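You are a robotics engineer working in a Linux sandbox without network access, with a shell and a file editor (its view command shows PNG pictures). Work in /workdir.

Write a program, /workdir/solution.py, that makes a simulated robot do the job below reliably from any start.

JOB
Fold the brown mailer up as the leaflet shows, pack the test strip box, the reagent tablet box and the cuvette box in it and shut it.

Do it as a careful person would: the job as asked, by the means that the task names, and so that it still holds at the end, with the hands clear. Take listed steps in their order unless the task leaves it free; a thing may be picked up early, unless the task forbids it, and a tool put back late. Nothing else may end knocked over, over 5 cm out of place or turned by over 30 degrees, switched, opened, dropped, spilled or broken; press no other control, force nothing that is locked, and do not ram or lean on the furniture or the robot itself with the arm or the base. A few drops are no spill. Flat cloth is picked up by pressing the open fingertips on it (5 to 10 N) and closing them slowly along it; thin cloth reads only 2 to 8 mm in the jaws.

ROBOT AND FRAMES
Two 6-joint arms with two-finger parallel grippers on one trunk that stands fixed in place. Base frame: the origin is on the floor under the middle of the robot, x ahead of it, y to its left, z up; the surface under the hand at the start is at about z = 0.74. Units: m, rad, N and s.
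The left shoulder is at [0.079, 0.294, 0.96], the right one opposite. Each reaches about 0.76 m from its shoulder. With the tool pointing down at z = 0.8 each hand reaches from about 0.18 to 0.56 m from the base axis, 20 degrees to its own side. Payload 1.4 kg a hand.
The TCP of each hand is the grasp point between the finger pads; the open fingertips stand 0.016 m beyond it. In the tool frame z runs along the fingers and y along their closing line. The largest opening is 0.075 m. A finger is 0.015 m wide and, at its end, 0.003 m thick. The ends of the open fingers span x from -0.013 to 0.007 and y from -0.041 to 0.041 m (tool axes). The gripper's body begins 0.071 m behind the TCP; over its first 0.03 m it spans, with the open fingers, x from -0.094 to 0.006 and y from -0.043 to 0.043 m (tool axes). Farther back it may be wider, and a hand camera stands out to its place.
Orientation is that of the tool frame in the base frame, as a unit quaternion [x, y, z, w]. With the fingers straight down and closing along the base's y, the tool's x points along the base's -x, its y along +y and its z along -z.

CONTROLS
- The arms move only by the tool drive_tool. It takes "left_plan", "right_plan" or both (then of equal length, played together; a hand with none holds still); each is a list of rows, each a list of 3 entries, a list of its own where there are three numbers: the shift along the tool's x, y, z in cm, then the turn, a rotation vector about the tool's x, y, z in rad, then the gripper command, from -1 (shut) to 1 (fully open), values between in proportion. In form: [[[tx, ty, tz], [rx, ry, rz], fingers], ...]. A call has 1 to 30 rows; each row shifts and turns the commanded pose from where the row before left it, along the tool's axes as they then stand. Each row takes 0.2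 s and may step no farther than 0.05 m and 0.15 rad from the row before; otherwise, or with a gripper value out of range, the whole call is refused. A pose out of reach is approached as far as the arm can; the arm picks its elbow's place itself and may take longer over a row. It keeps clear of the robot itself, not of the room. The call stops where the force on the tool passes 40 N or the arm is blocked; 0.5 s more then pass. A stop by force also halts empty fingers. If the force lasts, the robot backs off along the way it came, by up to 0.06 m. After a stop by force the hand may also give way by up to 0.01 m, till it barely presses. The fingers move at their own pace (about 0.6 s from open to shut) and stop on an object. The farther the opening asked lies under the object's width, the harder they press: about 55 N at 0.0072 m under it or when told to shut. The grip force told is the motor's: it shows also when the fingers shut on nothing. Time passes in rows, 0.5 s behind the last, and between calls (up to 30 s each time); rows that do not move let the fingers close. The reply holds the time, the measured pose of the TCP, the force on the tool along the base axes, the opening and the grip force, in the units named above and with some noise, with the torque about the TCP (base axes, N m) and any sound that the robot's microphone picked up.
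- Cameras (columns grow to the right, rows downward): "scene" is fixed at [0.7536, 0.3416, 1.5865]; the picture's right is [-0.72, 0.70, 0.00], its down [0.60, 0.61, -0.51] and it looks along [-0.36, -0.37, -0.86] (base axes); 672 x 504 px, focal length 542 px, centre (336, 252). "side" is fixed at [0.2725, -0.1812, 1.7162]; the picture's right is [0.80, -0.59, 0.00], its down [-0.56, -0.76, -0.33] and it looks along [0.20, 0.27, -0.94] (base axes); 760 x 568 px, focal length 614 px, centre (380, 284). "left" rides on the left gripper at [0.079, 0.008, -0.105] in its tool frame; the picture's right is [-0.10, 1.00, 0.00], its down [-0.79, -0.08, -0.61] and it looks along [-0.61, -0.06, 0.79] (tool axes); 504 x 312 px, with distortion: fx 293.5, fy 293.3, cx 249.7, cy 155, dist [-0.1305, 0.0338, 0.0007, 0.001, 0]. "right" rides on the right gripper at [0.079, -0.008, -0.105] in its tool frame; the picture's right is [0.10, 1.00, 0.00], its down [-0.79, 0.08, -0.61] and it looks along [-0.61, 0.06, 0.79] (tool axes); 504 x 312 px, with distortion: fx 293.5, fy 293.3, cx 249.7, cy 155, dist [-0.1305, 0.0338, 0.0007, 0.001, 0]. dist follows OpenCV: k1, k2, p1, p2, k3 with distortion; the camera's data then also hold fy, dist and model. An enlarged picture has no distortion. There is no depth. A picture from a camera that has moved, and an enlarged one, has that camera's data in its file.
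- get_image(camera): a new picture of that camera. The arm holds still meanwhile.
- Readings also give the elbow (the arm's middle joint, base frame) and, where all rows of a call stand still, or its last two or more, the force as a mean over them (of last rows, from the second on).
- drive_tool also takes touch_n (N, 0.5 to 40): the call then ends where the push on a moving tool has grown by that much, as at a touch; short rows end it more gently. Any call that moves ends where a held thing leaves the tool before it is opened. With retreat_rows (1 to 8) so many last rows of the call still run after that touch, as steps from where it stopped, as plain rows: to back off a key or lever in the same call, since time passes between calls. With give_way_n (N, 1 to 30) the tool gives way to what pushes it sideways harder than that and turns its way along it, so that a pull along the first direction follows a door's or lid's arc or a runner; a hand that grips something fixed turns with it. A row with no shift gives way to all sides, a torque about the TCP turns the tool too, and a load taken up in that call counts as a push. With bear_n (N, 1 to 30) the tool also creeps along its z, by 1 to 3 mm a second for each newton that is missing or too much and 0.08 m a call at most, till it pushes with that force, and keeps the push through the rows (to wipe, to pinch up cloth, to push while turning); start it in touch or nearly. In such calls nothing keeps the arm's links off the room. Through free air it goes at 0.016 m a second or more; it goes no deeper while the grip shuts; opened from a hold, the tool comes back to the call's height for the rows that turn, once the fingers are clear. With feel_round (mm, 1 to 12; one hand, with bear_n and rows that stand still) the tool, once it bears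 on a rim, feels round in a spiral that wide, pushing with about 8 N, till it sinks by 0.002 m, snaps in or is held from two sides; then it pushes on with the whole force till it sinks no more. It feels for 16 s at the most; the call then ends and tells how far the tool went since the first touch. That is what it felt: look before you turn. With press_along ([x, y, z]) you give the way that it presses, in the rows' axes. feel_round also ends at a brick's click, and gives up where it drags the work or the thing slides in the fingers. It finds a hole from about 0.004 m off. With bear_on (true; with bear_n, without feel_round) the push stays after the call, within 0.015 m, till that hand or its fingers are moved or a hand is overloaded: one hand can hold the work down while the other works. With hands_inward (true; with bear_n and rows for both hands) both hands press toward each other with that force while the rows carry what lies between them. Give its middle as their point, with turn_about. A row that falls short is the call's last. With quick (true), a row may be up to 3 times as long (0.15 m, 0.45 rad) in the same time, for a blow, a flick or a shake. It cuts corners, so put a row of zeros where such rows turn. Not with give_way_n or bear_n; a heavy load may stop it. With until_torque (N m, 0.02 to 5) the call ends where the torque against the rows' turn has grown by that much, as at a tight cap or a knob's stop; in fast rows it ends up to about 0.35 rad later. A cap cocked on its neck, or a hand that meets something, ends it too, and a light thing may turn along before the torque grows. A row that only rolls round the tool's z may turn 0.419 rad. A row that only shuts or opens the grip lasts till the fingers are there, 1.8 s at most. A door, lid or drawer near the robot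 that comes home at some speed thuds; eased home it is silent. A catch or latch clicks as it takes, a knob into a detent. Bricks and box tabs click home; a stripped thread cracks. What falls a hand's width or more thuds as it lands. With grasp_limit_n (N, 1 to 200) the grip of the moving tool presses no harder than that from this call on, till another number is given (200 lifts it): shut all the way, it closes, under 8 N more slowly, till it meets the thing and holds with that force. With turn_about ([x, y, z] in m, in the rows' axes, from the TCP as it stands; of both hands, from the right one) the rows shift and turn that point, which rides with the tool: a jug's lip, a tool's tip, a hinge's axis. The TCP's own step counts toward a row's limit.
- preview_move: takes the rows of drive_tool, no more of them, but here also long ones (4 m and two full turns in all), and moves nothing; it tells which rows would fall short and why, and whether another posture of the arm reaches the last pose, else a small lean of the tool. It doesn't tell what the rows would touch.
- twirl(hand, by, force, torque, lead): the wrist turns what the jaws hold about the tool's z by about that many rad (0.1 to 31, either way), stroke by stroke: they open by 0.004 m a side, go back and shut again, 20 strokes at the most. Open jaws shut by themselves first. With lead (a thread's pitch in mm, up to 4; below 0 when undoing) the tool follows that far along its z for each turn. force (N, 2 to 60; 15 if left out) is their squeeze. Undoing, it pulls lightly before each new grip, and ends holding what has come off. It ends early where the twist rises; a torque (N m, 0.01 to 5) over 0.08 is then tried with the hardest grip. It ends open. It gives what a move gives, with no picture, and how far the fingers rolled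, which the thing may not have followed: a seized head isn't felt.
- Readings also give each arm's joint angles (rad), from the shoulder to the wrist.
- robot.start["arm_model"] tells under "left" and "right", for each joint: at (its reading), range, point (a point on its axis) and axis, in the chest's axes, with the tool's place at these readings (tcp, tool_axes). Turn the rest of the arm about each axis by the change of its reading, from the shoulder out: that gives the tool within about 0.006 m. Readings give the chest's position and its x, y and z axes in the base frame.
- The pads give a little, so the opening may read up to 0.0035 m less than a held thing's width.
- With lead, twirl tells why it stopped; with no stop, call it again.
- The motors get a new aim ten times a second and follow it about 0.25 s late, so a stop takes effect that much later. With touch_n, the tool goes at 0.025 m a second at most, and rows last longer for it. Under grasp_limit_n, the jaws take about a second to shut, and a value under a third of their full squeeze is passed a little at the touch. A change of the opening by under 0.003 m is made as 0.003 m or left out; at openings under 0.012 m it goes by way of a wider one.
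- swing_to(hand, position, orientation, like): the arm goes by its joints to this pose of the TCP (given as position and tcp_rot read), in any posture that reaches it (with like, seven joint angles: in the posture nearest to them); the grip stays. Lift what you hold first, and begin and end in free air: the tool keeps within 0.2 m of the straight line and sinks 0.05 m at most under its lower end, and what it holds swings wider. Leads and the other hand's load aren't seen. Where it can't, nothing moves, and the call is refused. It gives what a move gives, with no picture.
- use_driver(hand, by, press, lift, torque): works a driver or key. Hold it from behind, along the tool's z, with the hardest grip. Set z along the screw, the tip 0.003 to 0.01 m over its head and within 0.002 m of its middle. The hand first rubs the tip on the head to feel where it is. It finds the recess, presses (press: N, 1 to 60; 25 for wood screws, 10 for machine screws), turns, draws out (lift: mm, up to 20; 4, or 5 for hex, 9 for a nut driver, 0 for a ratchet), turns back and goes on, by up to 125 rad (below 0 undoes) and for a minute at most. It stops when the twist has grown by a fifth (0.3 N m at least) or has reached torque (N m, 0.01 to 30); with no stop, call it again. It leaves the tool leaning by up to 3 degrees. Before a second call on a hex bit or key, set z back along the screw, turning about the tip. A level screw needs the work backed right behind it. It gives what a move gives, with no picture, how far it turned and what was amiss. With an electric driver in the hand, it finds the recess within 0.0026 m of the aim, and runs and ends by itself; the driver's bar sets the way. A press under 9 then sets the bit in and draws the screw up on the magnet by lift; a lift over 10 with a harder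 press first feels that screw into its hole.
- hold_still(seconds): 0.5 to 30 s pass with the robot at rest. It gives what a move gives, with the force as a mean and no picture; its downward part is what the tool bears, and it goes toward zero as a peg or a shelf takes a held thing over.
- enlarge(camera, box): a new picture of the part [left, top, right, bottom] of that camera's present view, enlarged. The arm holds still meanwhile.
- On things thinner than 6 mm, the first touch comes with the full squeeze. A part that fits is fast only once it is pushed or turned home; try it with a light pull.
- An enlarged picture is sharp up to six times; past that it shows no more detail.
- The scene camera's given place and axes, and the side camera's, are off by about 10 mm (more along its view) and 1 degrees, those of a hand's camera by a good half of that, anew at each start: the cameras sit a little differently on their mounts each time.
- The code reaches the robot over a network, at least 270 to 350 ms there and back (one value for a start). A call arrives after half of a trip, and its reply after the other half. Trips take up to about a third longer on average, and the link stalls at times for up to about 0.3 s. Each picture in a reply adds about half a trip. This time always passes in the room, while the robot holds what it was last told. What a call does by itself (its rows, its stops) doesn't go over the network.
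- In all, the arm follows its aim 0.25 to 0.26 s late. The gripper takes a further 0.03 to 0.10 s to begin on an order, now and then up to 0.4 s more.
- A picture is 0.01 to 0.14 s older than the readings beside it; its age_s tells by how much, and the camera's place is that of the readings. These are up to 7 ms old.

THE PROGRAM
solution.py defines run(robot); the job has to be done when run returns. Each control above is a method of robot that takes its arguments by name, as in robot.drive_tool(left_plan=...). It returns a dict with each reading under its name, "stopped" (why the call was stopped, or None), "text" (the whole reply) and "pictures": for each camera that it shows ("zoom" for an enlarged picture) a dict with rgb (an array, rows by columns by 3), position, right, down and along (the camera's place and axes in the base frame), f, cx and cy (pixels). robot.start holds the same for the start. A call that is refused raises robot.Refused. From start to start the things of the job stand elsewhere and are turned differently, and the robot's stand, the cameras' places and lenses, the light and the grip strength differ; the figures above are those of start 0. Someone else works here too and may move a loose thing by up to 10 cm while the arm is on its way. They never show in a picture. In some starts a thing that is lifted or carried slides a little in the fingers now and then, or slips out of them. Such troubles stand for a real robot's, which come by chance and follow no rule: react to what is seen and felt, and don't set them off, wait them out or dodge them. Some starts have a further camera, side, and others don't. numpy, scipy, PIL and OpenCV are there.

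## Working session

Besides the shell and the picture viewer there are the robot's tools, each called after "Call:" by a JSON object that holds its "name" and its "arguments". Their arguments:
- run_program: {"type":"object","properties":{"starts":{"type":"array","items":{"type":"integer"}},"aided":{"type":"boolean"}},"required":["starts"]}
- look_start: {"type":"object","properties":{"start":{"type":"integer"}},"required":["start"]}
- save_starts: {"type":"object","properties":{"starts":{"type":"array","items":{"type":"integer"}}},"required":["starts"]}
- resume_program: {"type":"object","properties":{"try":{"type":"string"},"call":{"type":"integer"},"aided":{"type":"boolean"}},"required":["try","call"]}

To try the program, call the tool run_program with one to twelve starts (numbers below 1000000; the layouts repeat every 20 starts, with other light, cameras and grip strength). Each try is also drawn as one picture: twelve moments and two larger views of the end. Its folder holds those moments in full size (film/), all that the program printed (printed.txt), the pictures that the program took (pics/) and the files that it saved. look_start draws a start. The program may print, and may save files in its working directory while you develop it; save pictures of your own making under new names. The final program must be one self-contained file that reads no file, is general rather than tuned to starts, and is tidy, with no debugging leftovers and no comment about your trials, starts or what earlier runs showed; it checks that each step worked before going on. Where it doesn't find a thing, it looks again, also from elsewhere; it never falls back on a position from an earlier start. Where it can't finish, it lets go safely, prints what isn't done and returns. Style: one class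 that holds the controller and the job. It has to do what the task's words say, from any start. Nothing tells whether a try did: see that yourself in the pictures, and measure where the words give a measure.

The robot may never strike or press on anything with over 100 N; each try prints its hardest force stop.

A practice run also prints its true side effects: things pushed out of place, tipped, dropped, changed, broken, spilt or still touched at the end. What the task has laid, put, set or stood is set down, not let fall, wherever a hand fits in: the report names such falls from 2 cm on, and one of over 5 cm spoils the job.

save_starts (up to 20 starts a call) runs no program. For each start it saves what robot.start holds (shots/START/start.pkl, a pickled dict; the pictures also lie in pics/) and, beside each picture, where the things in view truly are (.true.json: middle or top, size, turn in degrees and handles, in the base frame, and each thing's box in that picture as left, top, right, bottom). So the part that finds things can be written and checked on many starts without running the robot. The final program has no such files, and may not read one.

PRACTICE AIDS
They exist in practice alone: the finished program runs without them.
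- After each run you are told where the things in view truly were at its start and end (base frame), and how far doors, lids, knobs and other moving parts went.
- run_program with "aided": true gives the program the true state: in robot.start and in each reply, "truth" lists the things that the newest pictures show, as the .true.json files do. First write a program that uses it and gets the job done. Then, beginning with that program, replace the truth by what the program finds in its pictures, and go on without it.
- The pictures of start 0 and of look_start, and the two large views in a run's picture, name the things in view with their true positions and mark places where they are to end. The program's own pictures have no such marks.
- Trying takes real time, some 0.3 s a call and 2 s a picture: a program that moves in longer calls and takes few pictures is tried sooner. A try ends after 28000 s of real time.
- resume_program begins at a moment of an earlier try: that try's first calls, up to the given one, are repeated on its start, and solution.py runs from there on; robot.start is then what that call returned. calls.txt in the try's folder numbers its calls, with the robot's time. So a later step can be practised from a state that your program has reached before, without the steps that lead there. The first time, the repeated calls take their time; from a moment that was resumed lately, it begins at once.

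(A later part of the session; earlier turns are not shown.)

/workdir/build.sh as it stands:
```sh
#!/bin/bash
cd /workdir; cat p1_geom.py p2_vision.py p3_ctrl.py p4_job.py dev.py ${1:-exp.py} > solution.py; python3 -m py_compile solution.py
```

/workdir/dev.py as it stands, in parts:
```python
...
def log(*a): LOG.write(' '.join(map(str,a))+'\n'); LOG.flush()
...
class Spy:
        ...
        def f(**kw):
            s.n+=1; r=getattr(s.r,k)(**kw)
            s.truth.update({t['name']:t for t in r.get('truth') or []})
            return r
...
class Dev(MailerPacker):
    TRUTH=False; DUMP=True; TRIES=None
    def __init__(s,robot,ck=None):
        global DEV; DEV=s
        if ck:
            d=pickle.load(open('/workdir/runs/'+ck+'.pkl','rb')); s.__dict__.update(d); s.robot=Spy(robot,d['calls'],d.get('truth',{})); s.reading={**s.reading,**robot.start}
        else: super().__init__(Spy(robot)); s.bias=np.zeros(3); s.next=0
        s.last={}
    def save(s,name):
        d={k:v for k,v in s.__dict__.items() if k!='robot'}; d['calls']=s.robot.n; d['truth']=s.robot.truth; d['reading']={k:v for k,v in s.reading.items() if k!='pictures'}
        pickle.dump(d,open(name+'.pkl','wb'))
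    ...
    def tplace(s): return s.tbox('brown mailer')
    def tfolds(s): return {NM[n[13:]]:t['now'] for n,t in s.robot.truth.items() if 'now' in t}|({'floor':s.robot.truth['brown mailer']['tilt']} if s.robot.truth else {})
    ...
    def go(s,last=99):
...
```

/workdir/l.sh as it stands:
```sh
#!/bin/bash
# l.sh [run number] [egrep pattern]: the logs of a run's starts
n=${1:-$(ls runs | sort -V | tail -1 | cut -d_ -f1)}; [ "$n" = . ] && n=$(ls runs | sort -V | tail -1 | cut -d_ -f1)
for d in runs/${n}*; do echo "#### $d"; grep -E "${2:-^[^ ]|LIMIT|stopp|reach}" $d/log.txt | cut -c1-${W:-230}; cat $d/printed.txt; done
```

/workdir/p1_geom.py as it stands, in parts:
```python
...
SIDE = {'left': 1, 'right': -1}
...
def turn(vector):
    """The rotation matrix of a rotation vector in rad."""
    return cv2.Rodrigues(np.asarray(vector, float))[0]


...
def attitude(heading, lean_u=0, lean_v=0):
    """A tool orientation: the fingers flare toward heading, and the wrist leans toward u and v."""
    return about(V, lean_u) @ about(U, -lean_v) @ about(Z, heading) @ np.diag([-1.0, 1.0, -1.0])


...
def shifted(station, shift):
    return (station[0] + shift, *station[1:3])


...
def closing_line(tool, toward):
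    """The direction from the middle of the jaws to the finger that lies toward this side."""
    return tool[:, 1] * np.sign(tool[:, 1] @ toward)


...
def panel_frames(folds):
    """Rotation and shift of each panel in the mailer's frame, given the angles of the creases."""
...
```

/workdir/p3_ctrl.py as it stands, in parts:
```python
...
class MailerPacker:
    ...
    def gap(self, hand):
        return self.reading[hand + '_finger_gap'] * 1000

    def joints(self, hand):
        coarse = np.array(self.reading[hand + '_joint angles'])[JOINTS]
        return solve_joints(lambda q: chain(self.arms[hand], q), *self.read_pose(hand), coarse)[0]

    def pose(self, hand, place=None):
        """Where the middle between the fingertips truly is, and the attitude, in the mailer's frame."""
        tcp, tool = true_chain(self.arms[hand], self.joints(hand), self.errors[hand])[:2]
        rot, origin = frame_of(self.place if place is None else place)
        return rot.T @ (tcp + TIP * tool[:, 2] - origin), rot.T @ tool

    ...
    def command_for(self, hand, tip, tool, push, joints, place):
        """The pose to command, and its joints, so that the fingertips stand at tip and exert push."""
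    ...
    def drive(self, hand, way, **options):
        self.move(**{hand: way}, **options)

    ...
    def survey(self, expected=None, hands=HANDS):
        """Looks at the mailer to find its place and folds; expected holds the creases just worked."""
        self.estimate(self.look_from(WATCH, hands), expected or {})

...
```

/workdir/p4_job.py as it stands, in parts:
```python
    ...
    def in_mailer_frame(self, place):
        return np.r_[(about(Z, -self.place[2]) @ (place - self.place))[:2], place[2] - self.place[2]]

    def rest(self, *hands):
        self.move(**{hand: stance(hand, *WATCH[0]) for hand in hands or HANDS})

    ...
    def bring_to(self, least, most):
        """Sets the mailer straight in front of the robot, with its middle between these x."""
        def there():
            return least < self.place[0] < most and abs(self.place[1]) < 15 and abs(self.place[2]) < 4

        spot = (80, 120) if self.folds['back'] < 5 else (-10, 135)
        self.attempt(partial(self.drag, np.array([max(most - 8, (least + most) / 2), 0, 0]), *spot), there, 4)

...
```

```bash
cd /workdir; W=200 ./l.sh 057 '^==|prise|overfold_front|^S|^X' | sed -n 1,150p
```

```text
#### runs/057_start15
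== 0 find the mailer: call 0 t 0 real 0
== 1 make room for folding610.4717681312918: call 28 t 33 real 46
== 2 prise the back wall up: call 67 t 108 real 123
S #78 [316.4  13.4  -7.1] err [-0.1 -0.3 -0.5] 
S #89 [323.2   5.3  -3.6] err [-0.2 -0.4 -0. ] 
  #90 prise:963 |l [ 85 104   8] e[ 1.8  1.1 -0.1] F[ 3 -2 -1] g63.0 > 
  #91 prise:964 |l [ 83 103  -5] e[-0.3  0.1 -4.8] F[ 1 -1 26] g62.8 > 
  #92 prise:965 |l [ 86 103  -4] e[ 1.5  0.2 -4.8] F[-4  2 23] g54.1 > 
  #93 prise:966 |l [ 78 103   7] e[ -0.2   0.1 -11.8] F[-1  2  1] g27.5 stopped in row 5 (left hand): the held thing left the tool; the commanded pose is now the measured one > U=6 V=1
X let_go Interrupted('stopped in row 5 (left hand): the held thing left the tool; the commanded pose is now the measured one')
S #103 [327.9   5.5  -3.1] err [-0.6 -0.2 -0.5] 
  #104 prise:963 |l [ 78 103   4] e[-5.3  0.1 -4.2] F[-1  0  1] g63.0 > 
  #105 prise:964 |l [ 76 104  -4] e[-7.2  1.3 -4.3] F[-4 -1 31] g62.4 > 
  #106 prise:965 |l [ 92 104  -4] e[ 7.7  0.9 -4.8] F[ 1 -2 27] g25.7 > 
  #107 prise:966 |l [ 59 100  -2] e[-19.   -2.7 -20.3] F[ 4 -2  7] g0.2 > U=-17 V=-5 TH=3
  #109 prise:968 |l [ 65 103  -1] e[-18.9  -0.2  -8.3] F[-1 -2 12] g0.0 > U=-15
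  #110 prise:970 |l [ 72 106  50] e[-0.6  2.8 -6.3] F[ 2 -2 -2] g62.8 > U=-20
S #119 [308.1   1.6   0.7] err [-0.4 -1.1 -0.7] 
  #120 prise:963 |l [ 79 102   7] e[-4.5 -1.1 -1.1] F[-4  4  1] g62.8 > 
  #121 prise:964 |l [ 79 104  -3] e[-4.3  0.7 -3.1] F[-4 -2 30] g62.2 > 
  #122 prise:965 |l [ 92 104  -4] e[ 7.6  0.7 -4.3] F[-1  0 26] g29.3 > 
  #123 prise:966 |l [ 58 101  -1] e[-20.   -2.2 -20.1] F[ 4  1 11] g0.1 > U=-14 V=-6 TH=2
  #125 prise:968 |l [ 67 103  -1] e[-16.3   0.2  -7.9] F[-5  1  8] g1.0 > U=-11 V=-4
  #126 prise:970 |l [ 71 105  53] e[-1.7  2.  -3.4] F[ 0  0 -2] g62.6 > U=-16 V=-6 TH=4
S #135 [292.2  -3.9   5.2] err [-0.3 -0.6 -0.2] 
X FAILED prise the back wall up Trouble('stopped in row 5 (left hand): the held thing left the tool; the commanded pose is now the measured one')
#### runs/057_start16
== 0 find the mailer: call 0 t 0 real 0
== 1 make room for folding653.1526398768405: call 28 t 33 real 45
== 2 prise the back wall up: call 67 t 106 real 121
S #78 [353.3   1.9   1.8] err [ 0.2  0.1 -0.2] 
  #79 prise:963 |l [ 84 102  11] e[ 0.8 -1.   2.8] F[0 0 2] g63.0 > 
  #80 prise:964 |l [ 83 101  -3] e[-0.5 -1.7 -3.4] F[ 2 -1 24] g62.7 > 
  #81 prise:965 |l [ 84 101  -3] e[ 0.4 -1.6 -3.3] F[ 2  0 24] g53.4 > 
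  #82 prise:966 |l [ 57 102  -1] e[-20.9  -1.4 -19.4] F[ 3 -1 10] g0.0 > back=3 floor=3
  #84 prise:968 |l [ 73 104   1] e[-11.1   0.5  -6.5] F[-6  4  6] g0.6 > U=10 V=3
  #85 prise:970 |l [ 73 104  57] e[0.4 0.5 1.2] F[ 5 -3 -1] g63.0 > U=3 V=-1 TH=2
S #94 [356.4   0.5   4.1] err [ 0.3 -0.3  0.1] back=3 floor=3
  #95 prise:963 |l [ 84 102  13] e[ 0.9 -0.9  4.3] F[ 0 -1  2] g63.0 > 
  #96 prise:964 |l [ 83 100  -3] e[ 0.  -2.7 -3.3] F[-1  1 23] g63.0 > floor=0
  #97 prise:965 |l [ 86 102  -3] e[ 1.7 -1.1 -3.7] F[-1 -1 23] g56.4 > floor=3
  #98 prise:966 |l [ 74 103  12] e[-4.2 -0.1 -7.1] F[ 6  0 19] g56.1 > back=36 lbe=-3 floor=0
  #100 prise:968 |l [ 84 102   5] e[ 0.3 -1.3 -2.4] F[-2  1  6] g55.8 > back=13 lbe=-0
  #101 prise:970 |l [ 73 104  57] e[0.3 1.2 0.7] F[ 1  0 -1] g63.0 > lw=1 floor=12 U=3
S #110 [358.2   0.1   4. ] err [-1.  -0.7  0. ] back=14 floor=12
== 3 lift the back wall: call 110 t 180 real 213
S #126 [360.5   3.1   3.7] err [ 0.4  0.3 -0.3] back=49 lw=15 lid=1
== 4 prise the front wall up: call 126 t 216 real 264
  #127 prise:963 |l [-83 103  12] e[-0.3 -0.2  3.5] F[0 0 4] g63.0 > 
  #128 prise:964 |l [-91 101  -1] e[-8.1 -2.  -1.1] F[ 0 -1 21] g63.0 > 
  #129 prise:965 |l [-88 101  -1] e[-4.1 -1.6 -1.6] F[ 0 -1 20] g53.4 > 
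  #130 prise:966 |l [-78 102  16] e[ 0.6 -1.  -2.8] F[-5  2 22] g52.8 > front=36 lfe=-2
  #132 prise:968 |l [-83 101   6] e[ 0.5 -1.9 -1. ] F[-2  1  3] g21.0 stopped in row 4 (left hand): the held thing left the tool; the commanded pose is now the measured one > front=12 U=-4 V=1 TH=2
X let_go Interrupted('stopped in row 4 (left hand): the held thing left the tool; the commanded pose is now the measured one')
S #142 [355.5   4.1   5.9] err [ 0.4  0.3 -0.1] front=12 back=44 lw=15
== 5 fold the front wall: call 142 t 246 real 302
S #153 [392.1   0.3   1.1] err [ 1.  -0.5  0.2] front=12 back=44 lw=14
  #154 overfold_front:1009 |l [36 25 46] e[0.1 0.3 0.9] F[-6  2  0] g0.0 |r [-122    8   54] e[0.6 1.5 0.2] F[0 0 2] g0.0 > 
  #155 overfold_front:1010 |l [24  3 -1] e[-6.4  2.7 -3.2] F[ 2 -1 24] g0.0 |r [-121    7    4] e[1.1 1.  0.4] F[0 0 2] g0.0 > 
  #156 overfold_front:1011 |r [-113    7    5] e[1.1 1.  0.7] F[-3 -1  1] g0.0 > 
  #157 overfold_front:1012 |r [-15  -6  24] e[ 0.8 -8.1 -4. ] F[ 0 -1  2] g0.0 > front=47
  #159 overfold_front:1015 |r [-94 -18 101] e[-0.   1.1 -1.4] F[ 1  4 -3] g0.0 > 
  #160 overfold_front:1017 |l [36 24 45] e[-0.3 -0.5  0.4] F[ 4 -3 -1] g0.0 > 
S #169 [392.    0.5   1.1] err [ 0.9 -0.3  0.1] front=47 back=44 lw=14
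  #170 overfold_front:1009 |l [35 25 46] e[-0.8  0.4  1.3] F[-6  3  0] g0.0 |r [-106    7   86] e[-0.7  0.5  0.5] F[0 1 1] g0.0 > 
  #171 overfold_front:1010 |l [23  3 -1] e[-7.3  3.2 -3.2] F[ 3 -2 26] g0.0 |r [-105    8   36] e[0.3 1.6 0.5] F[0 0 2] g0.0 > 
  #172 overfold_front:1011 |r [-92   9  39] e[4.7 3.  3.4] F[-3 -3  2] g0.0 > front=51
  #173 overfold_front:1012 |r [-15  -6  24] e[ 0.2 -8.  -3.8] F[-2 -1  1] g0.0 > front=48
  #175 overfold_front:1015 |r [-94 -19 102] e[-0.3  0.5 -0.4] F[ 1  3 -1] g0.0 > 
  #176 overfold_front:1017 |l [35 24 44] e[-0.9 -1.4 -0.4] F[ 4 -1 -3] g0.0 > 
S #185 [391.8   0.5   1.1] err [ 0.7 -0.3  0.1] front=48 back=44 lw=14
  #186 overfold_front:1009 |l [35 25 47] e[-1.5 -0.1  2.4] F[-6  3  0] g0.0 |r [-104    7   86] e[ 0.5  1.  -0.1] F[ 0 -2  0] g0.0 > 
  #187 overfold_front:1010 |l [22  4 -1] e[-8.1  4.3 -3. ] F[ 2 -1 24] g0.0 |r [-103    7   36] e[1.2 0.9 0.2] F[0 0 1] g0.0 > 
  #188 overfold_front:1011 |r [-92   9  39] e[4.6 2.4 3. ] F[-3 -2  2] g0.0 > front=52
  #189 overfold_front:1012 |r [-15  -6  23] e[ 0.  -7.7 -4.4] F[-1 -1  0] g0.0 > front=48
  #191 overfold_front:1015 |r [-94 -19 101] e[-0.4  0.6 -0.9] F[ 1  4 -2] g0.0 > 
  #192 overfold_front:1017 |l [34 25 45] e[-1.7  0.   0.3] F[ 2 -1 -1] g0.0 > 
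S #201 [391.8   0.3   1.1] err [ 0.6 -0.4  0.1] front=48 back=44 lw=14
X FAILED fold the front wall Trouble('it did not take')
#### runs/057_start2
== 0 find the mailer: call 0 t 0 real 0
== 1 make room for folding770.7659068267453: call 28 t 36 real 48
X FAILED make room for folding Trouble('the reagent tablet box is out of reach')
```

```bash
cd /workdir; cat > exp.py <<'EOF'
def ab(s,hand,wall,v=103,press=32,sq=26,sh0=.2,sh1=.1,op=63,beyond=2,angs=(5,10,15,21),lead=0,tag=''):
    k=SIDE[hand]; outward = U if wall == 'back' else -U
    def lever(angle, press, span, opening=0, share=0.0):
        rot, shift = panel_frames({wall: angle})[wall]
        tool = rot @ turn(np.cross(Z, outward) * 3 / span) @ attitude(-90*k)
        across, force = closing_line(tool, rot @ outward), -press * Z
        edge = rot @ ((112.5+beyond if opening else 112.5) * outward + k*v * V) + shift
        return (edge - 1.2 * Z - across * span / 2, tool, opening, np.r_[force, np.cross(across * span * (share - 0.5), force)])
    def rep(t):
        p,R=s.pose(hand); a=closing_line(R,outward); g=s.gap(hand); A=p-a*g/2; B=p+a*g/2; d=s.in_mailer_frame(s.tplace()); f=s.tfolds()
        sg=outward[0]
        log(f'P {t:5s} A({sg*A[0]:.1f},{A[2]:.1f}) B({sg*B[0]:.1f},{B[2]:.1f}) v{k*p[1]:.0f} roll{np.degrees(np.arcsin(a[2])):.1f} g{g:.1f} F{np.round(s.reading[hand+"_wrist_force"]).astype(int)} w{f[wall]:.1f} fl{f["floor"]:.1f} ear{f[hand+" "+wall+" ear"]:.0f} dU{sg*d[0]:.1f}')
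    log('T',hand,wall,tag)
    s.place=s.tplace()
    ready=lever(0,0,op,op)
    try:
        s.drive(hand,[shifted(ready,40*Z),shifted(ready,8*Z)]); rep('air')
        s.drive(hand,[shifted(ready,1.5*Z),lever(0,press,op,op,sh0)],step=5); rep('press')
        s.drive(hand,[lever(0,press,57,share=sh1)]*6,grasp_limit_n=sq); rep('sq')
        for a in angs:
            if s.gap(hand)<48: break
            s.drive(hand,lever(a,press,56),spin=4); rep(f'a{a}')
        if s.gap(hand)>48: s.drive(hand,lever(3,15,56),spin=5)
    except Interrupted as e: rep('INT')
    here=(*s.pose(hand),min(s.gap(hand)+8,70))
    s.drive(hand,[here,here,here,shifted(here,50*Z)],grasp_limit_n=200)
    st=(np.array([0,k*150,120.]),attitude(-90*k),63)
    (tcp,tool),q=s.command_for(hand,st[0],st[1],np.zeros(6),s.joints(hand),s.place)
    s.reading=s.robot.swing_to(hand=hand,position=(tcp/1000).tolist(),orientation=Rotation.from_matrix(tool).as_quat().tolist(),like=list(s.reading[hand+'_joint angles']))
    s.aim[hand]=tcp,tool
    log('  swing err',s.pose(hand)[0]-st[0],s.reading['text'][:0])
def run(robot):
    Dev.TRUTH=True; Dev.DUMP=False
    s=Dev(robot); s.go(0)
    s.survey=lambda *a,**k: (setattr(s,'place',s.tplace()),s.folds.update(s.tfolds()))
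    s.bring_to(325,345); s.rest(); s.save('flat'); log('flat',s.robot.n)
    for kw in (dict(),dict(sh0=.4,sh1=.3),dict(sq=18),dict(sq=18,sh0=.4,sh1=.3)):
        for wall in ('back','front'):
            ab(s,'left',wall,tag=str(kw),**kw)
    log(s.reading['text'])
EOF
./build.sh
```

```text
(no output)
```

Call:
{"name": "run_program", "arguments": {"starts": [16,15], "aided": true}}

```text
start 16: the program crashed; ended at 43 s after 31 calls; force stops 0; side effects: none; picture: runs/058_start16/film.png
truly, at the start (base frame, m): brown mailer middle [0.356, 0.009, 0.741], turned -85.0 degrees; test strip box middle [0.516, 0.378, 0.748], turned 173.0 degrees; brown mailer inside top [0.36, 0.01, 0.743], turned -85.0 degrees; reagent tablet box middle [0.301, 0.296, 0.749], turned -110.0 degrees; cuvette box middle [0.278, -0.244, 0.748], turned -64.0 degrees; brown mailer right outer wall middle [0.367, -0.119, 0.741], turned to -0.0 degrees (shut 90.0, open 0.0); brown mailer right front ear middle [0.284, -0.117, 0.741], turned to -0.0 degrees (shut 90.0, open 0.0); brown mailer right wall top middle [0.371, -0.153, 0.741], turned to 0.0 degrees (shut 90.0, open 0.0); brown mailer left inner wall middle [0.338, 0.204, 0.741], turned to 0.0 degrees (shut 90.0, open 0.0); brown mailer right inner wall middle [0.374, -0.186, 0.741], turned to 0.0 degrees (shut 90.0, open 0.0); brown mailer front wall middle [0.272, 0.002, 0.741], turned to 0.0 degrees (shut 90.0, open 0.0); brown mailer right back ear middle [0.449, -0.102, 0.741], turned to 0.0 degrees (shut 90.0, open 0.0); brown mailer left wall top middle [0.341, 0.171, 0.741], turned to 0.0 degrees (shut 90.0, open 0.0); brown mailer back wall middle [0.44, 0.017, 0.741], turned to -0.0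 degrees (shut 90.0, open 0.0); brown mailer left outer wall middle [0.344, 0.138, 0.741], turned to -0.0 degrees (shut 90.0, open 0.0); brown mailer left back ear middle [0.428, 0.135, 0.741], turned to 0.0 degrees (shut 90.0, open 0.0)
truly, at the end (base frame, m): brown mailer middle [0.348, 0.002, 0.742], turned -88.0 degrees; test strip box middle [0.516, 0.378, 0.748], turned 173.0 degrees; brown mailer inside top [0.352, 0.002, 0.743], turned -88.0 degrees; reagent tablet box middle [0.301, 0.296, 0.749], turned -110.0 degrees; cuvette box middle [0.278, -0.244, 0.748], turned -64.0 degrees; brown mailer right wall top middle [0.352, -0.16, 0.742], turned to -0.0 degrees (shut 90.0, open 0.0); brown mailer left wall top middle [0.343, 0.165, 0.742], turned to 0.0 degrees (shut 90.0, open 0.0); brown mailer right inner wall middle [0.353, -0.194, 0.742], turned to -0.0 degrees (shut 90.0, open 0.0); brown mailer left inner wall middle [0.342, 0.198, 0.742], turned to -0.0 degrees (shut 90.0, open 0.0); brown mailer right outer wall middle [0.351, -0.127, 0.742], turned to 0.0 degrees (shut 90.0, open 0.0); brown mailer left outer wall middle [0.344, 0.131, 0.742], turned to 0.0 degrees (shut 90.0, open 0.0); brown mailer left front ear middle [0.261, 0.119, 0.742], turned to 0.0 degrees (shut 90.0, open 0.0); brown mailer right front ear middle [0.268, -0.119, 0.742], turned to 0.0 degrees (shut 90.0, open 0.0); brown mailer right back ear middle [0.434, -0.114, 0.741], turned to -0.0 degrees (shut 90.0, open 0.0); brown mailer left back ear middle [0.427, 0.123, 0.741], turned to -0.0 degrees (shut 90.0, open 0.0); brown mailer front wall middle [0.263, 0.0, 0.742], turned to 0.0 degrees (shut 90.0, open 0.0)
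truly, parts that move: brown mailer right outer wall turns from 90 (shut) to 0 (open) degrees: -0 at the start, -0 to -0 on the way, 0 at the end; brown mailer right front ear turns from 90 (shut) to 0 (open) degrees: -0 at the start, -0 to -0 on the way, 0 at the end; brown mailer right wall top turns from 90 (shut) to 0 (open) degrees: 0 at the start, 0 to 0 on the way, -0 at the end; brown mailer left inner wall turns from 90 (shut) to 0 (open) degrees: 0 at the start, 0 to 0 on the way, -0 at the end; brown mailer right inner wall turns from 90 (shut) to 0 (open) degrees: 0 at the start, 0 to 0 on the way, -0 at the end; brown mailer front wall turns from 90 (shut) to 0 (open) degrees: 0 at the start, 0 to 0 on the way, 0 at the end; brown mailer right back ear turns from 90 (shut) to 0 (open) degrees: 0 at the start, -0.1 to 0 on the way, -0 at the end; brown mailer left wall top turns from 90 (shut) to 0 (open) degrees: 0 at the start, 0 to 0 on the way, 0 at the end
Traceback (most recent call last):
  File "solution.py", line 1412, in run
    s.bring_to(325,345); s.rest(); s.save('flat'); log('flat',s.robot.n)
                                   ~~~~~~^^^^^^^^
  File "solution.py", line 1319, in save
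    pickle.dump(d,open(name+'.pkl','wb'))
    ~~~~~~~~~~~^^^^^^^^^^^^^^^^^^^^^^^^^^
AttributeError: Can't get local object 'run.<locals>.<lambda>'

start 15: the program crashed; ended at 50 s after 33 calls; force stops 0; side effects: none; picture: runs/058_start15/film.png
truly, at the start (base frame, m): brown mailer middle [0.272, 0.086, 0.741], turned -124.0 degrees; test strip box middle [0.288, 0.38, 0.748], turned -94.0 degrees; brown mailer inside top [0.275, 0.084, 0.743], turned -124.0 degrees; reagent tablet box middle [0.487, 0.203, 0.749], turned -46.0 degrees; cuvette box middle [0.376, -0.17, 0.748], turned 18.0 degrees; brown mailer right back ear middle [0.275, -0.059, 0.741], turned to 0.0 degrees (shut 90.0, open 0.0); brown mailer back wall middle [0.342, 0.039, 0.741], turned to -0.0 degrees (shut 90.0, open 0.0); brown mailer right outer wall middle [0.2, -0.021, 0.741], turned to -0.0 degrees (shut 90.0, open 0.0); brown mailer right wall top middle [0.182, -0.05, 0.741], turned to 0.0 degrees (shut 90.0, open 0.0); brown mailer right lid wing middle [0.351, -0.098, 0.741], turned to 0.0 degrees (shut 90.0, open 0.0); brown mailer right inner wall middle [0.163, -0.077, 0.741], turned to 0.0 degrees (shut 90.0, open 0.0); brown mailer lid middle [0.411, -0.006, 0.741], turned to -0.0 degrees (shut 90.0, open 0.0); brown mailer front wall middle [0.202, 0.133, 0.741], turned to 0.0 degrees (shut 90.0, open 0.0); brown mailer left back ear middle [0.407, 0.139, 0.741], turned to 0.0 degrees (shut 90.0, open 0.0); brown mailer left outer wall middle [0.343, 0.194, 0.741], turned to -0.0 degrees (shut 90.0, open 0.0); brown mailer left inner wall middle [0.38, 0.25, 0.741], turned to 0.0 degrees (shut 90.0, open 0.0)
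truly, at the end (base frame, m): brown mailer middle [0.331, 0.005, 0.742], turned -94.0 degrees; test strip box middle [0.288, 0.38, 0.748], turned -94.0 degrees; brown mailer inside top [0.335, 0.004, 0.743], turned -94.0 degrees; reagent tablet box middle [0.487, 0.203, 0.749], turned -46.0 degrees; cuvette box middle [0.393, -0.186, 0.748], turned -1.0 degrees; brown mailer left wall top middle [0.341, 0.167, 0.742], turned to 0.0 degrees (shut 90.0, open 0.0); brown mailer right wall top middle [0.32, -0.158, 0.742], turned to 0.0 degrees (shut 90.0, open 0.0); brown mailer left inner wall middle [0.343, 0.2, 0.742], turned to 0.0 degrees (shut 90.0, open 0.0); brown mailer right inner wall middle [0.318, -0.191, 0.742], turned to 0.0 degrees (shut 90.0, open 0.0); brown mailer left outer wall middle [0.339, 0.133, 0.742], turned to 0.0 degrees (shut 90.0, open 0.0); brown mailer right outer wall middle [0.323, -0.124, 0.742], turned to 0.0 degrees (shut 90.0, open 0.0); brown mailer left front ear middle [0.255, 0.128, 0.742], turned to 0.0 degrees (shut 90.0, open 0.0); brown mailer right front ear middle [0.24, -0.108, 0.742], turned to 0.0 degrees (shut 90.0, open 0.0); brown mailer left back ear middle [0.421, 0.118, 0.742], turned to 0.0 degrees (shut 90.0, open 0.0); brown mailer right back ear middle [0.406, -0.119, 0.741], turned to 0.0 degrees (shut 90.0, open 0.0); brown mailer front wall middle [0.247, 0.01, 0.742], turned to 0.0 degrees (shut 90.0, open 0.0)
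truly, parts that move: brown mailer right back ear turns from 90 (shut) to 0 (open) degrees: 0 at the start, -0.1 to 0 on the way, 0 at the end; brown mailer back wall turns from 90 (shut) to 0 (open) degrees: -0 at the start, -0 to -0 on the way, 0 at the end; brown mailer right outer wall turns from 90 (shut) to 0 (open) degrees: -0 at the start, -0 to -0 on the way, 0 at the end; brown mailer right wall top turns from 90 (shut) to 0 (open) degrees: 0 at the start, 0 to 0 on the way, 0 at the end; brown mailer right lid wing turns from 90 (shut) to 0 (open) degrees: 0 at the start, 0 to 0.2 on the way, 0.2 at the end; brown mailer right inner wall turns from 90 (shut) to 0 (open) degrees: 0 at the start, 0 to 0 on the way, 0 at the end; brown mailer lid turns from 90 (shut) to 0 (open) degrees: -0 at the start, -0 to -0 on the way, -0 at the end; brown mailer front wall turns from 90 (shut) to 0 (open) degrees: 0 at the start, 0 to 0 on the way, 0 at the end
Traceback (most recent call last):
  File "solution.py", line 1412, in run
    s.bring_to(325,345); s.rest(); s.save('flat'); log('flat',s.robot.n)
                                   ~~~~~~^^^^^^^^
  File "solution.py", line 1319, in save
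    pickle.dump(d,open(name+'.pkl','wb'))
    ~~~~~~~~~~~^^^^^^^^^^^^^^^^^^^^^^^^^^
AttributeError: Can't get local object 'run.<locals>.<lambda>'
```

```bash
cd /workdir; python3 - <<'EOF'
s=open('dev.py').read()
s=s.replace("    TRUTH=False; DUMP=True; TRIES=None\n","    TRUTH=False; DUMP=True; BLIND=False\n    def survey(s,*a,**k):\n        if not s.BLIND: return super().survey(*a,**k)\n        s.place=s.tplace(); s.folds.update(s.tfolds()); s.folds['floor']*=s.folds['back']<30; s.last.update(U=0,V=0,TH=0)\n")
open('dev.py','w').write(s)
s=open('exp.py').read()
s=s.replace("    s.survey=lambda *a,**k: (setattr(s,'place',s.tplace()),s.folds.update(s.tfolds()))\n","    Dev.BLIND=True\n")
open('exp.py','w').write(s)
EOF
./build.sh
```

```text
(no output)
```

Call:
{"name": "run_program", "arguments": {"starts": [16,15], "aided": true}}

```text
start 16: the program ran to its end; ended at 164 s after 106 calls; force stops 0; side effects: none; picture: runs/059_start16/film.png
truly, at the start (base frame, m): brown mailer middle [0.356, 0.009, 0.741], turned -85.0 degrees; test strip box middle [0.516, 0.378, 0.748], turned 173.0 degrees; brown mailer inside top [0.36, 0.01, 0.743], turned -85.0 degrees; reagent tablet box middle [0.301, 0.296, 0.749], turned -110.0 degrees; cuvette box middle [0.278, -0.244, 0.748], turned -64.0 degrees; brown mailer right outer wall middle [0.367, -0.119, 0.741], turned to -0.0 degrees (shut 90.0, open 0.0); brown mailer right front ear middle [0.284, -0.117, 0.741], turned to -0.0 degrees (shut 90.0, open 0.0); brown mailer right wall top middle [0.371, -0.153, 0.741], turned to 0.0 degrees (shut 90.0, open 0.0); brown mailer left inner wall middle [0.338, 0.204, 0.741], turned to 0.0 degrees (shut 90.0, open 0.0); brown mailer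 right inner wall middle [0.374, -0.186, 0.741], turned to 0.0 degrees (shut 90.0, open 0.0); brown mailer front wall middle [0.272, 0.002, 0.741], turned to 0.0 degrees (shut 90.0, open 0.0); brown mailer right back ear middle [0.449, -0.102, 0.741], turned to 0.0 degrees (shut 90.0, open 0.0); brown mailer left wall top middle [0.341, 0.171, 0.741], turned to 0.0 degrees (shut 90.0, open 0.0); brown mailer back wall middle [0.44, 0.017, 0.741], turned to -0.0 degrees (shut 90.0, open 0.0); brown mailer left outer wall middle [0.344, 0.138, 0.741], turned to -0.0 degrees (shut 90.0, open 0.0); brown mailer left back ear middle [0.428, 0.135, 0.741], turned to 0.0 degrees (shut 90.0, open 0.0)
truly, at the end (base frame, m): brown mailer middle [0.422, 0.045, 0.748], turned -91.0 degrees; test strip box middle [0.516, 0.378, 0.748], turned 173.0 degrees; brown mailer inside top [0.426, 0.044, 0.749], turned -91.0 degrees; reagent tablet box middle [0.301, 0.296, 0.749], turned -110.0 degrees; cuvette box middle [0.278, -0.244, 0.748], turned -64.0 degrees; brown mailer left wall top middle [0.425, 0.207, 0.748], turned to 0.4 degrees (shut 90.0, open 0.0); brown mailer left outer wall middle [0.424, 0.174, 0.748], turned to 0.0 degrees (shut 90.0, open 0.0); brown mailer left inner wall middle [0.426, 0.241, 0.748], turned to -0.0 degrees (shut 90.0, open 0.0); brown mailer left front ear middle [0.343, 0.165, 0.763], turned to -0.9 degrees (shut 90.0, open 0.0); brown mailer left back ear middle [0.507, 0.162, 0.742], turned to -0.1 degrees (shut 90.0, open 0.0); brown mailer right front ear middle [0.339, -0.073, 0.763], turned to 1.1 degrees (shut 90.0, open 0.0); brown mailer right inner wall middle [0.418, -0.152, 0.749], turned to 0.6 degrees (shut 90.0, open 0.0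); brown mailer front wall middle [0.34, 0.046, 0.763], turned to 11.3 degrees (shut 90.0, open 0.0); brown mailer right wall top middle [0.419, -0.118, 0.748], turned to 0.7 degrees (shut 90.0, open 0.0); brown mailer back wall middle [0.506, 0.043, 0.742], turned to 7.2 degrees (shut 90.0, open 0.0); brown mailer right outer wall middle [0.42, -0.084, 0.748], turned to -0.0 degrees (shut 90.0, open 0.0)
truly, parts that move: brown mailer right outer wall turns from 90 (shut) to 0 (open) degrees: -0 at the start, -0.1 to 0.5 on the way, -0 at the end; brown mailer right front ear turns from 90 (shut) to 0 (open) degrees: -0 at the start, -0 to 1.2 on the way, 1.1 at the end; brown mailer right wall top turns from 90 (shut) to 0 (open) degrees: 0 at the start, 0 to 0.8 on the way, 0.7 at the end; brown mailer left inner wall turns from 90 (shut) to 0 (open) degrees: 0 at the start, 0 to 0 on the way, -0 at the end; brown mailer right inner wall turns from 90 (shut) to 0 (open) degrees: 0 at the start, 0 to 0.6 on the way, 0.6 at the end; brown mailer front wall turns from 90 (shut) to 0 (open) degrees: 0 at the start, -0.3 to 28.4 on the way, 11.3 at the end; brown mailer right back ear turns from 90 (shut) to 0 (open) degrees: 0 at the start, -0.1 to 0 on the way, -0 at the end; brown mailer left wall top turns from 90 (shut) to 0 (open) degrees: 0 at the start, 0 to 0.6 on the way, 0.4 at the end

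start 15: the program ran to its end; ended at 170 s after 108 calls; force stops 0; side effects: none; picture: runs/059_start15/film.png
truly, at the start (base frame, m): brown mailer middle [0.272, 0.086, 0.741], turned -124.0 degrees; test strip box middle [0.288, 0.38, 0.748], turned -94.0 degrees; brown mailer inside top [0.275, 0.084, 0.743], turned -124.0 degrees; reagent tablet box middle [0.487, 0.203, 0.749], turned -46.0 degrees; cuvette box middle [0.376, -0.17, 0.748], turned 18.0 degrees; brown mailer right back ear middle [0.275, -0.059, 0.741], turned to 0.0 degrees (shut 90.0, open 0.0); brown mailer back wall middle [0.342, 0.039, 0.741], turned to -0.0 degrees (shut 90.0, open 0.0); brown mailer right outer wall middle [0.2, -0.021, 0.741], turned to -0.0 degrees (shut 90.0, open 0.0); brown mailer right wall top middle [0.182, -0.05, 0.741], turned to 0.0 degrees (shut 90.0, open 0.0); brown mailer right lid wing middle [0.351, -0.098, 0.741], turned to 0.0 degrees (shut 90.0, open 0.0); brown mailer right inner wall middle [0.163, -0.077, 0.741], turned to 0.0 degrees (shut 90.0, open 0.0); brown mailer lid middle [0.411, -0.006, 0.741], turned to -0.0 degrees (shut 90.0, open 0.0); brown mailer front wall middle [0.202, 0.133, 0.741], turned to 0.0 degrees (shut 90.0, open 0.0); brown mailer left back ear middle [0.407, 0.139, 0.741], turned to 0.0 degrees (shut 90.0, open 0.0); brown mailer left outer wall middle [0.343, 0.194, 0.741], turned to -0.0 degrees (shut 90.0, open 0.0); brown mailer left inner wall middle [0.38, 0.25, 0.741], turned to 0.0 degrees (shut 90.0, open 0.0)
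truly, at the end (base frame, m): brown mailer middle [0.341, 0.006, 0.743], turned -98.0 degrees; test strip box middle [0.288, 0.38, 0.748], turned -94.0 degrees; brown mailer inside top [0.345, 0.006, 0.745], turned -98.0 degrees; reagent tablet box middle [0.487, 0.203, 0.749], turned -46.0 degrees; cuvette box middle [0.395, -0.188, 0.748], turned -3.0 degrees; brown mailer left wall top middle [0.363, 0.168, 0.744], turned to 0.3 degrees (shut 90.0, open 0.0); brown mailer left outer wall middle [0.359, 0.134, 0.744], turned to 0.7 degrees (shut 90.0, open 0.0); brown mailer left inner wall middle [0.368, 0.2, 0.745], turned to -0.0 degrees (shut 90.0, open 0.0); brown mailer left front ear middle [0.275, 0.135, 0.748], turned to -0.4 degrees (shut 90.0, open 0.0); brown mailer left back ear middle [0.44, 0.113, 0.744], turned to 1.3 degrees (shut 90.0, open 0.0); brown mailer right wall top middle [0.319, -0.155, 0.743], turned to -0.0 degrees (shut 90.0, open 0.0); brown mailer right inner wall middle [0.315, -0.188, 0.743], turned to 0.0 degrees (shut 90.0, open 0.0); brown mailer right outer wall middle [0.324, -0.122, 0.743], turned to 0.0 degrees (shut 90.0, open 0.0); brown mailer right front ear middle [0.243, -0.1, 0.749], turned to 0.0 degrees (shut 90.0, open 0.0); brown mailer front wall middle [0.258, 0.017, 0.749], turned to 5.3 degrees (shut 90.0, open 0.0); brown mailer left lid wing middle [0.522, 0.092, 0.748], turned to 0.1 degrees (shut 90.0, open 0.0)
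truly, parts that move: brown mailer right back ear turns from 90 (shut) to 0 (open) degrees: 0 at the start, -0.1 to 0 on the way, 0 at the end; brown mailer back wall turns from 90 (shut) to 0 (open) degrees: -0 at the start, -1.4 to 23.7 on the way, 5.5 at the end; brown mailer right outer wall turns from 90 (shut) to 0 (open) degrees: -0 at the start, -0 to 0.1 on the way, 0 at the end; brown mailer right wall top turns from 90 (shut) to 0 (open) degrees: 0 at the start, 0 to 0 on the way, -0 at the end; brown mailer right lid wing turns from 90 (shut) to 0 (open) degrees: 0 at the start, 0 to 0.2 on the way, 0.2 at the end; brown mailer right inner wall turns from 90 (shut) to 0 (open) degrees: 0 at the start, 0 to 0 on the way, 0 at the end; brown mailer lid turns from 90 (shut) to 0 (open) degrees: -0 at the start, -11.3 to 0.4 on the way, -0.3 at the end; brown mailer front wall turns from 90 (shut) to 0 (open) degrees: 0 at the start, 0 to 24.3 on the way, 5.3 at the end
```

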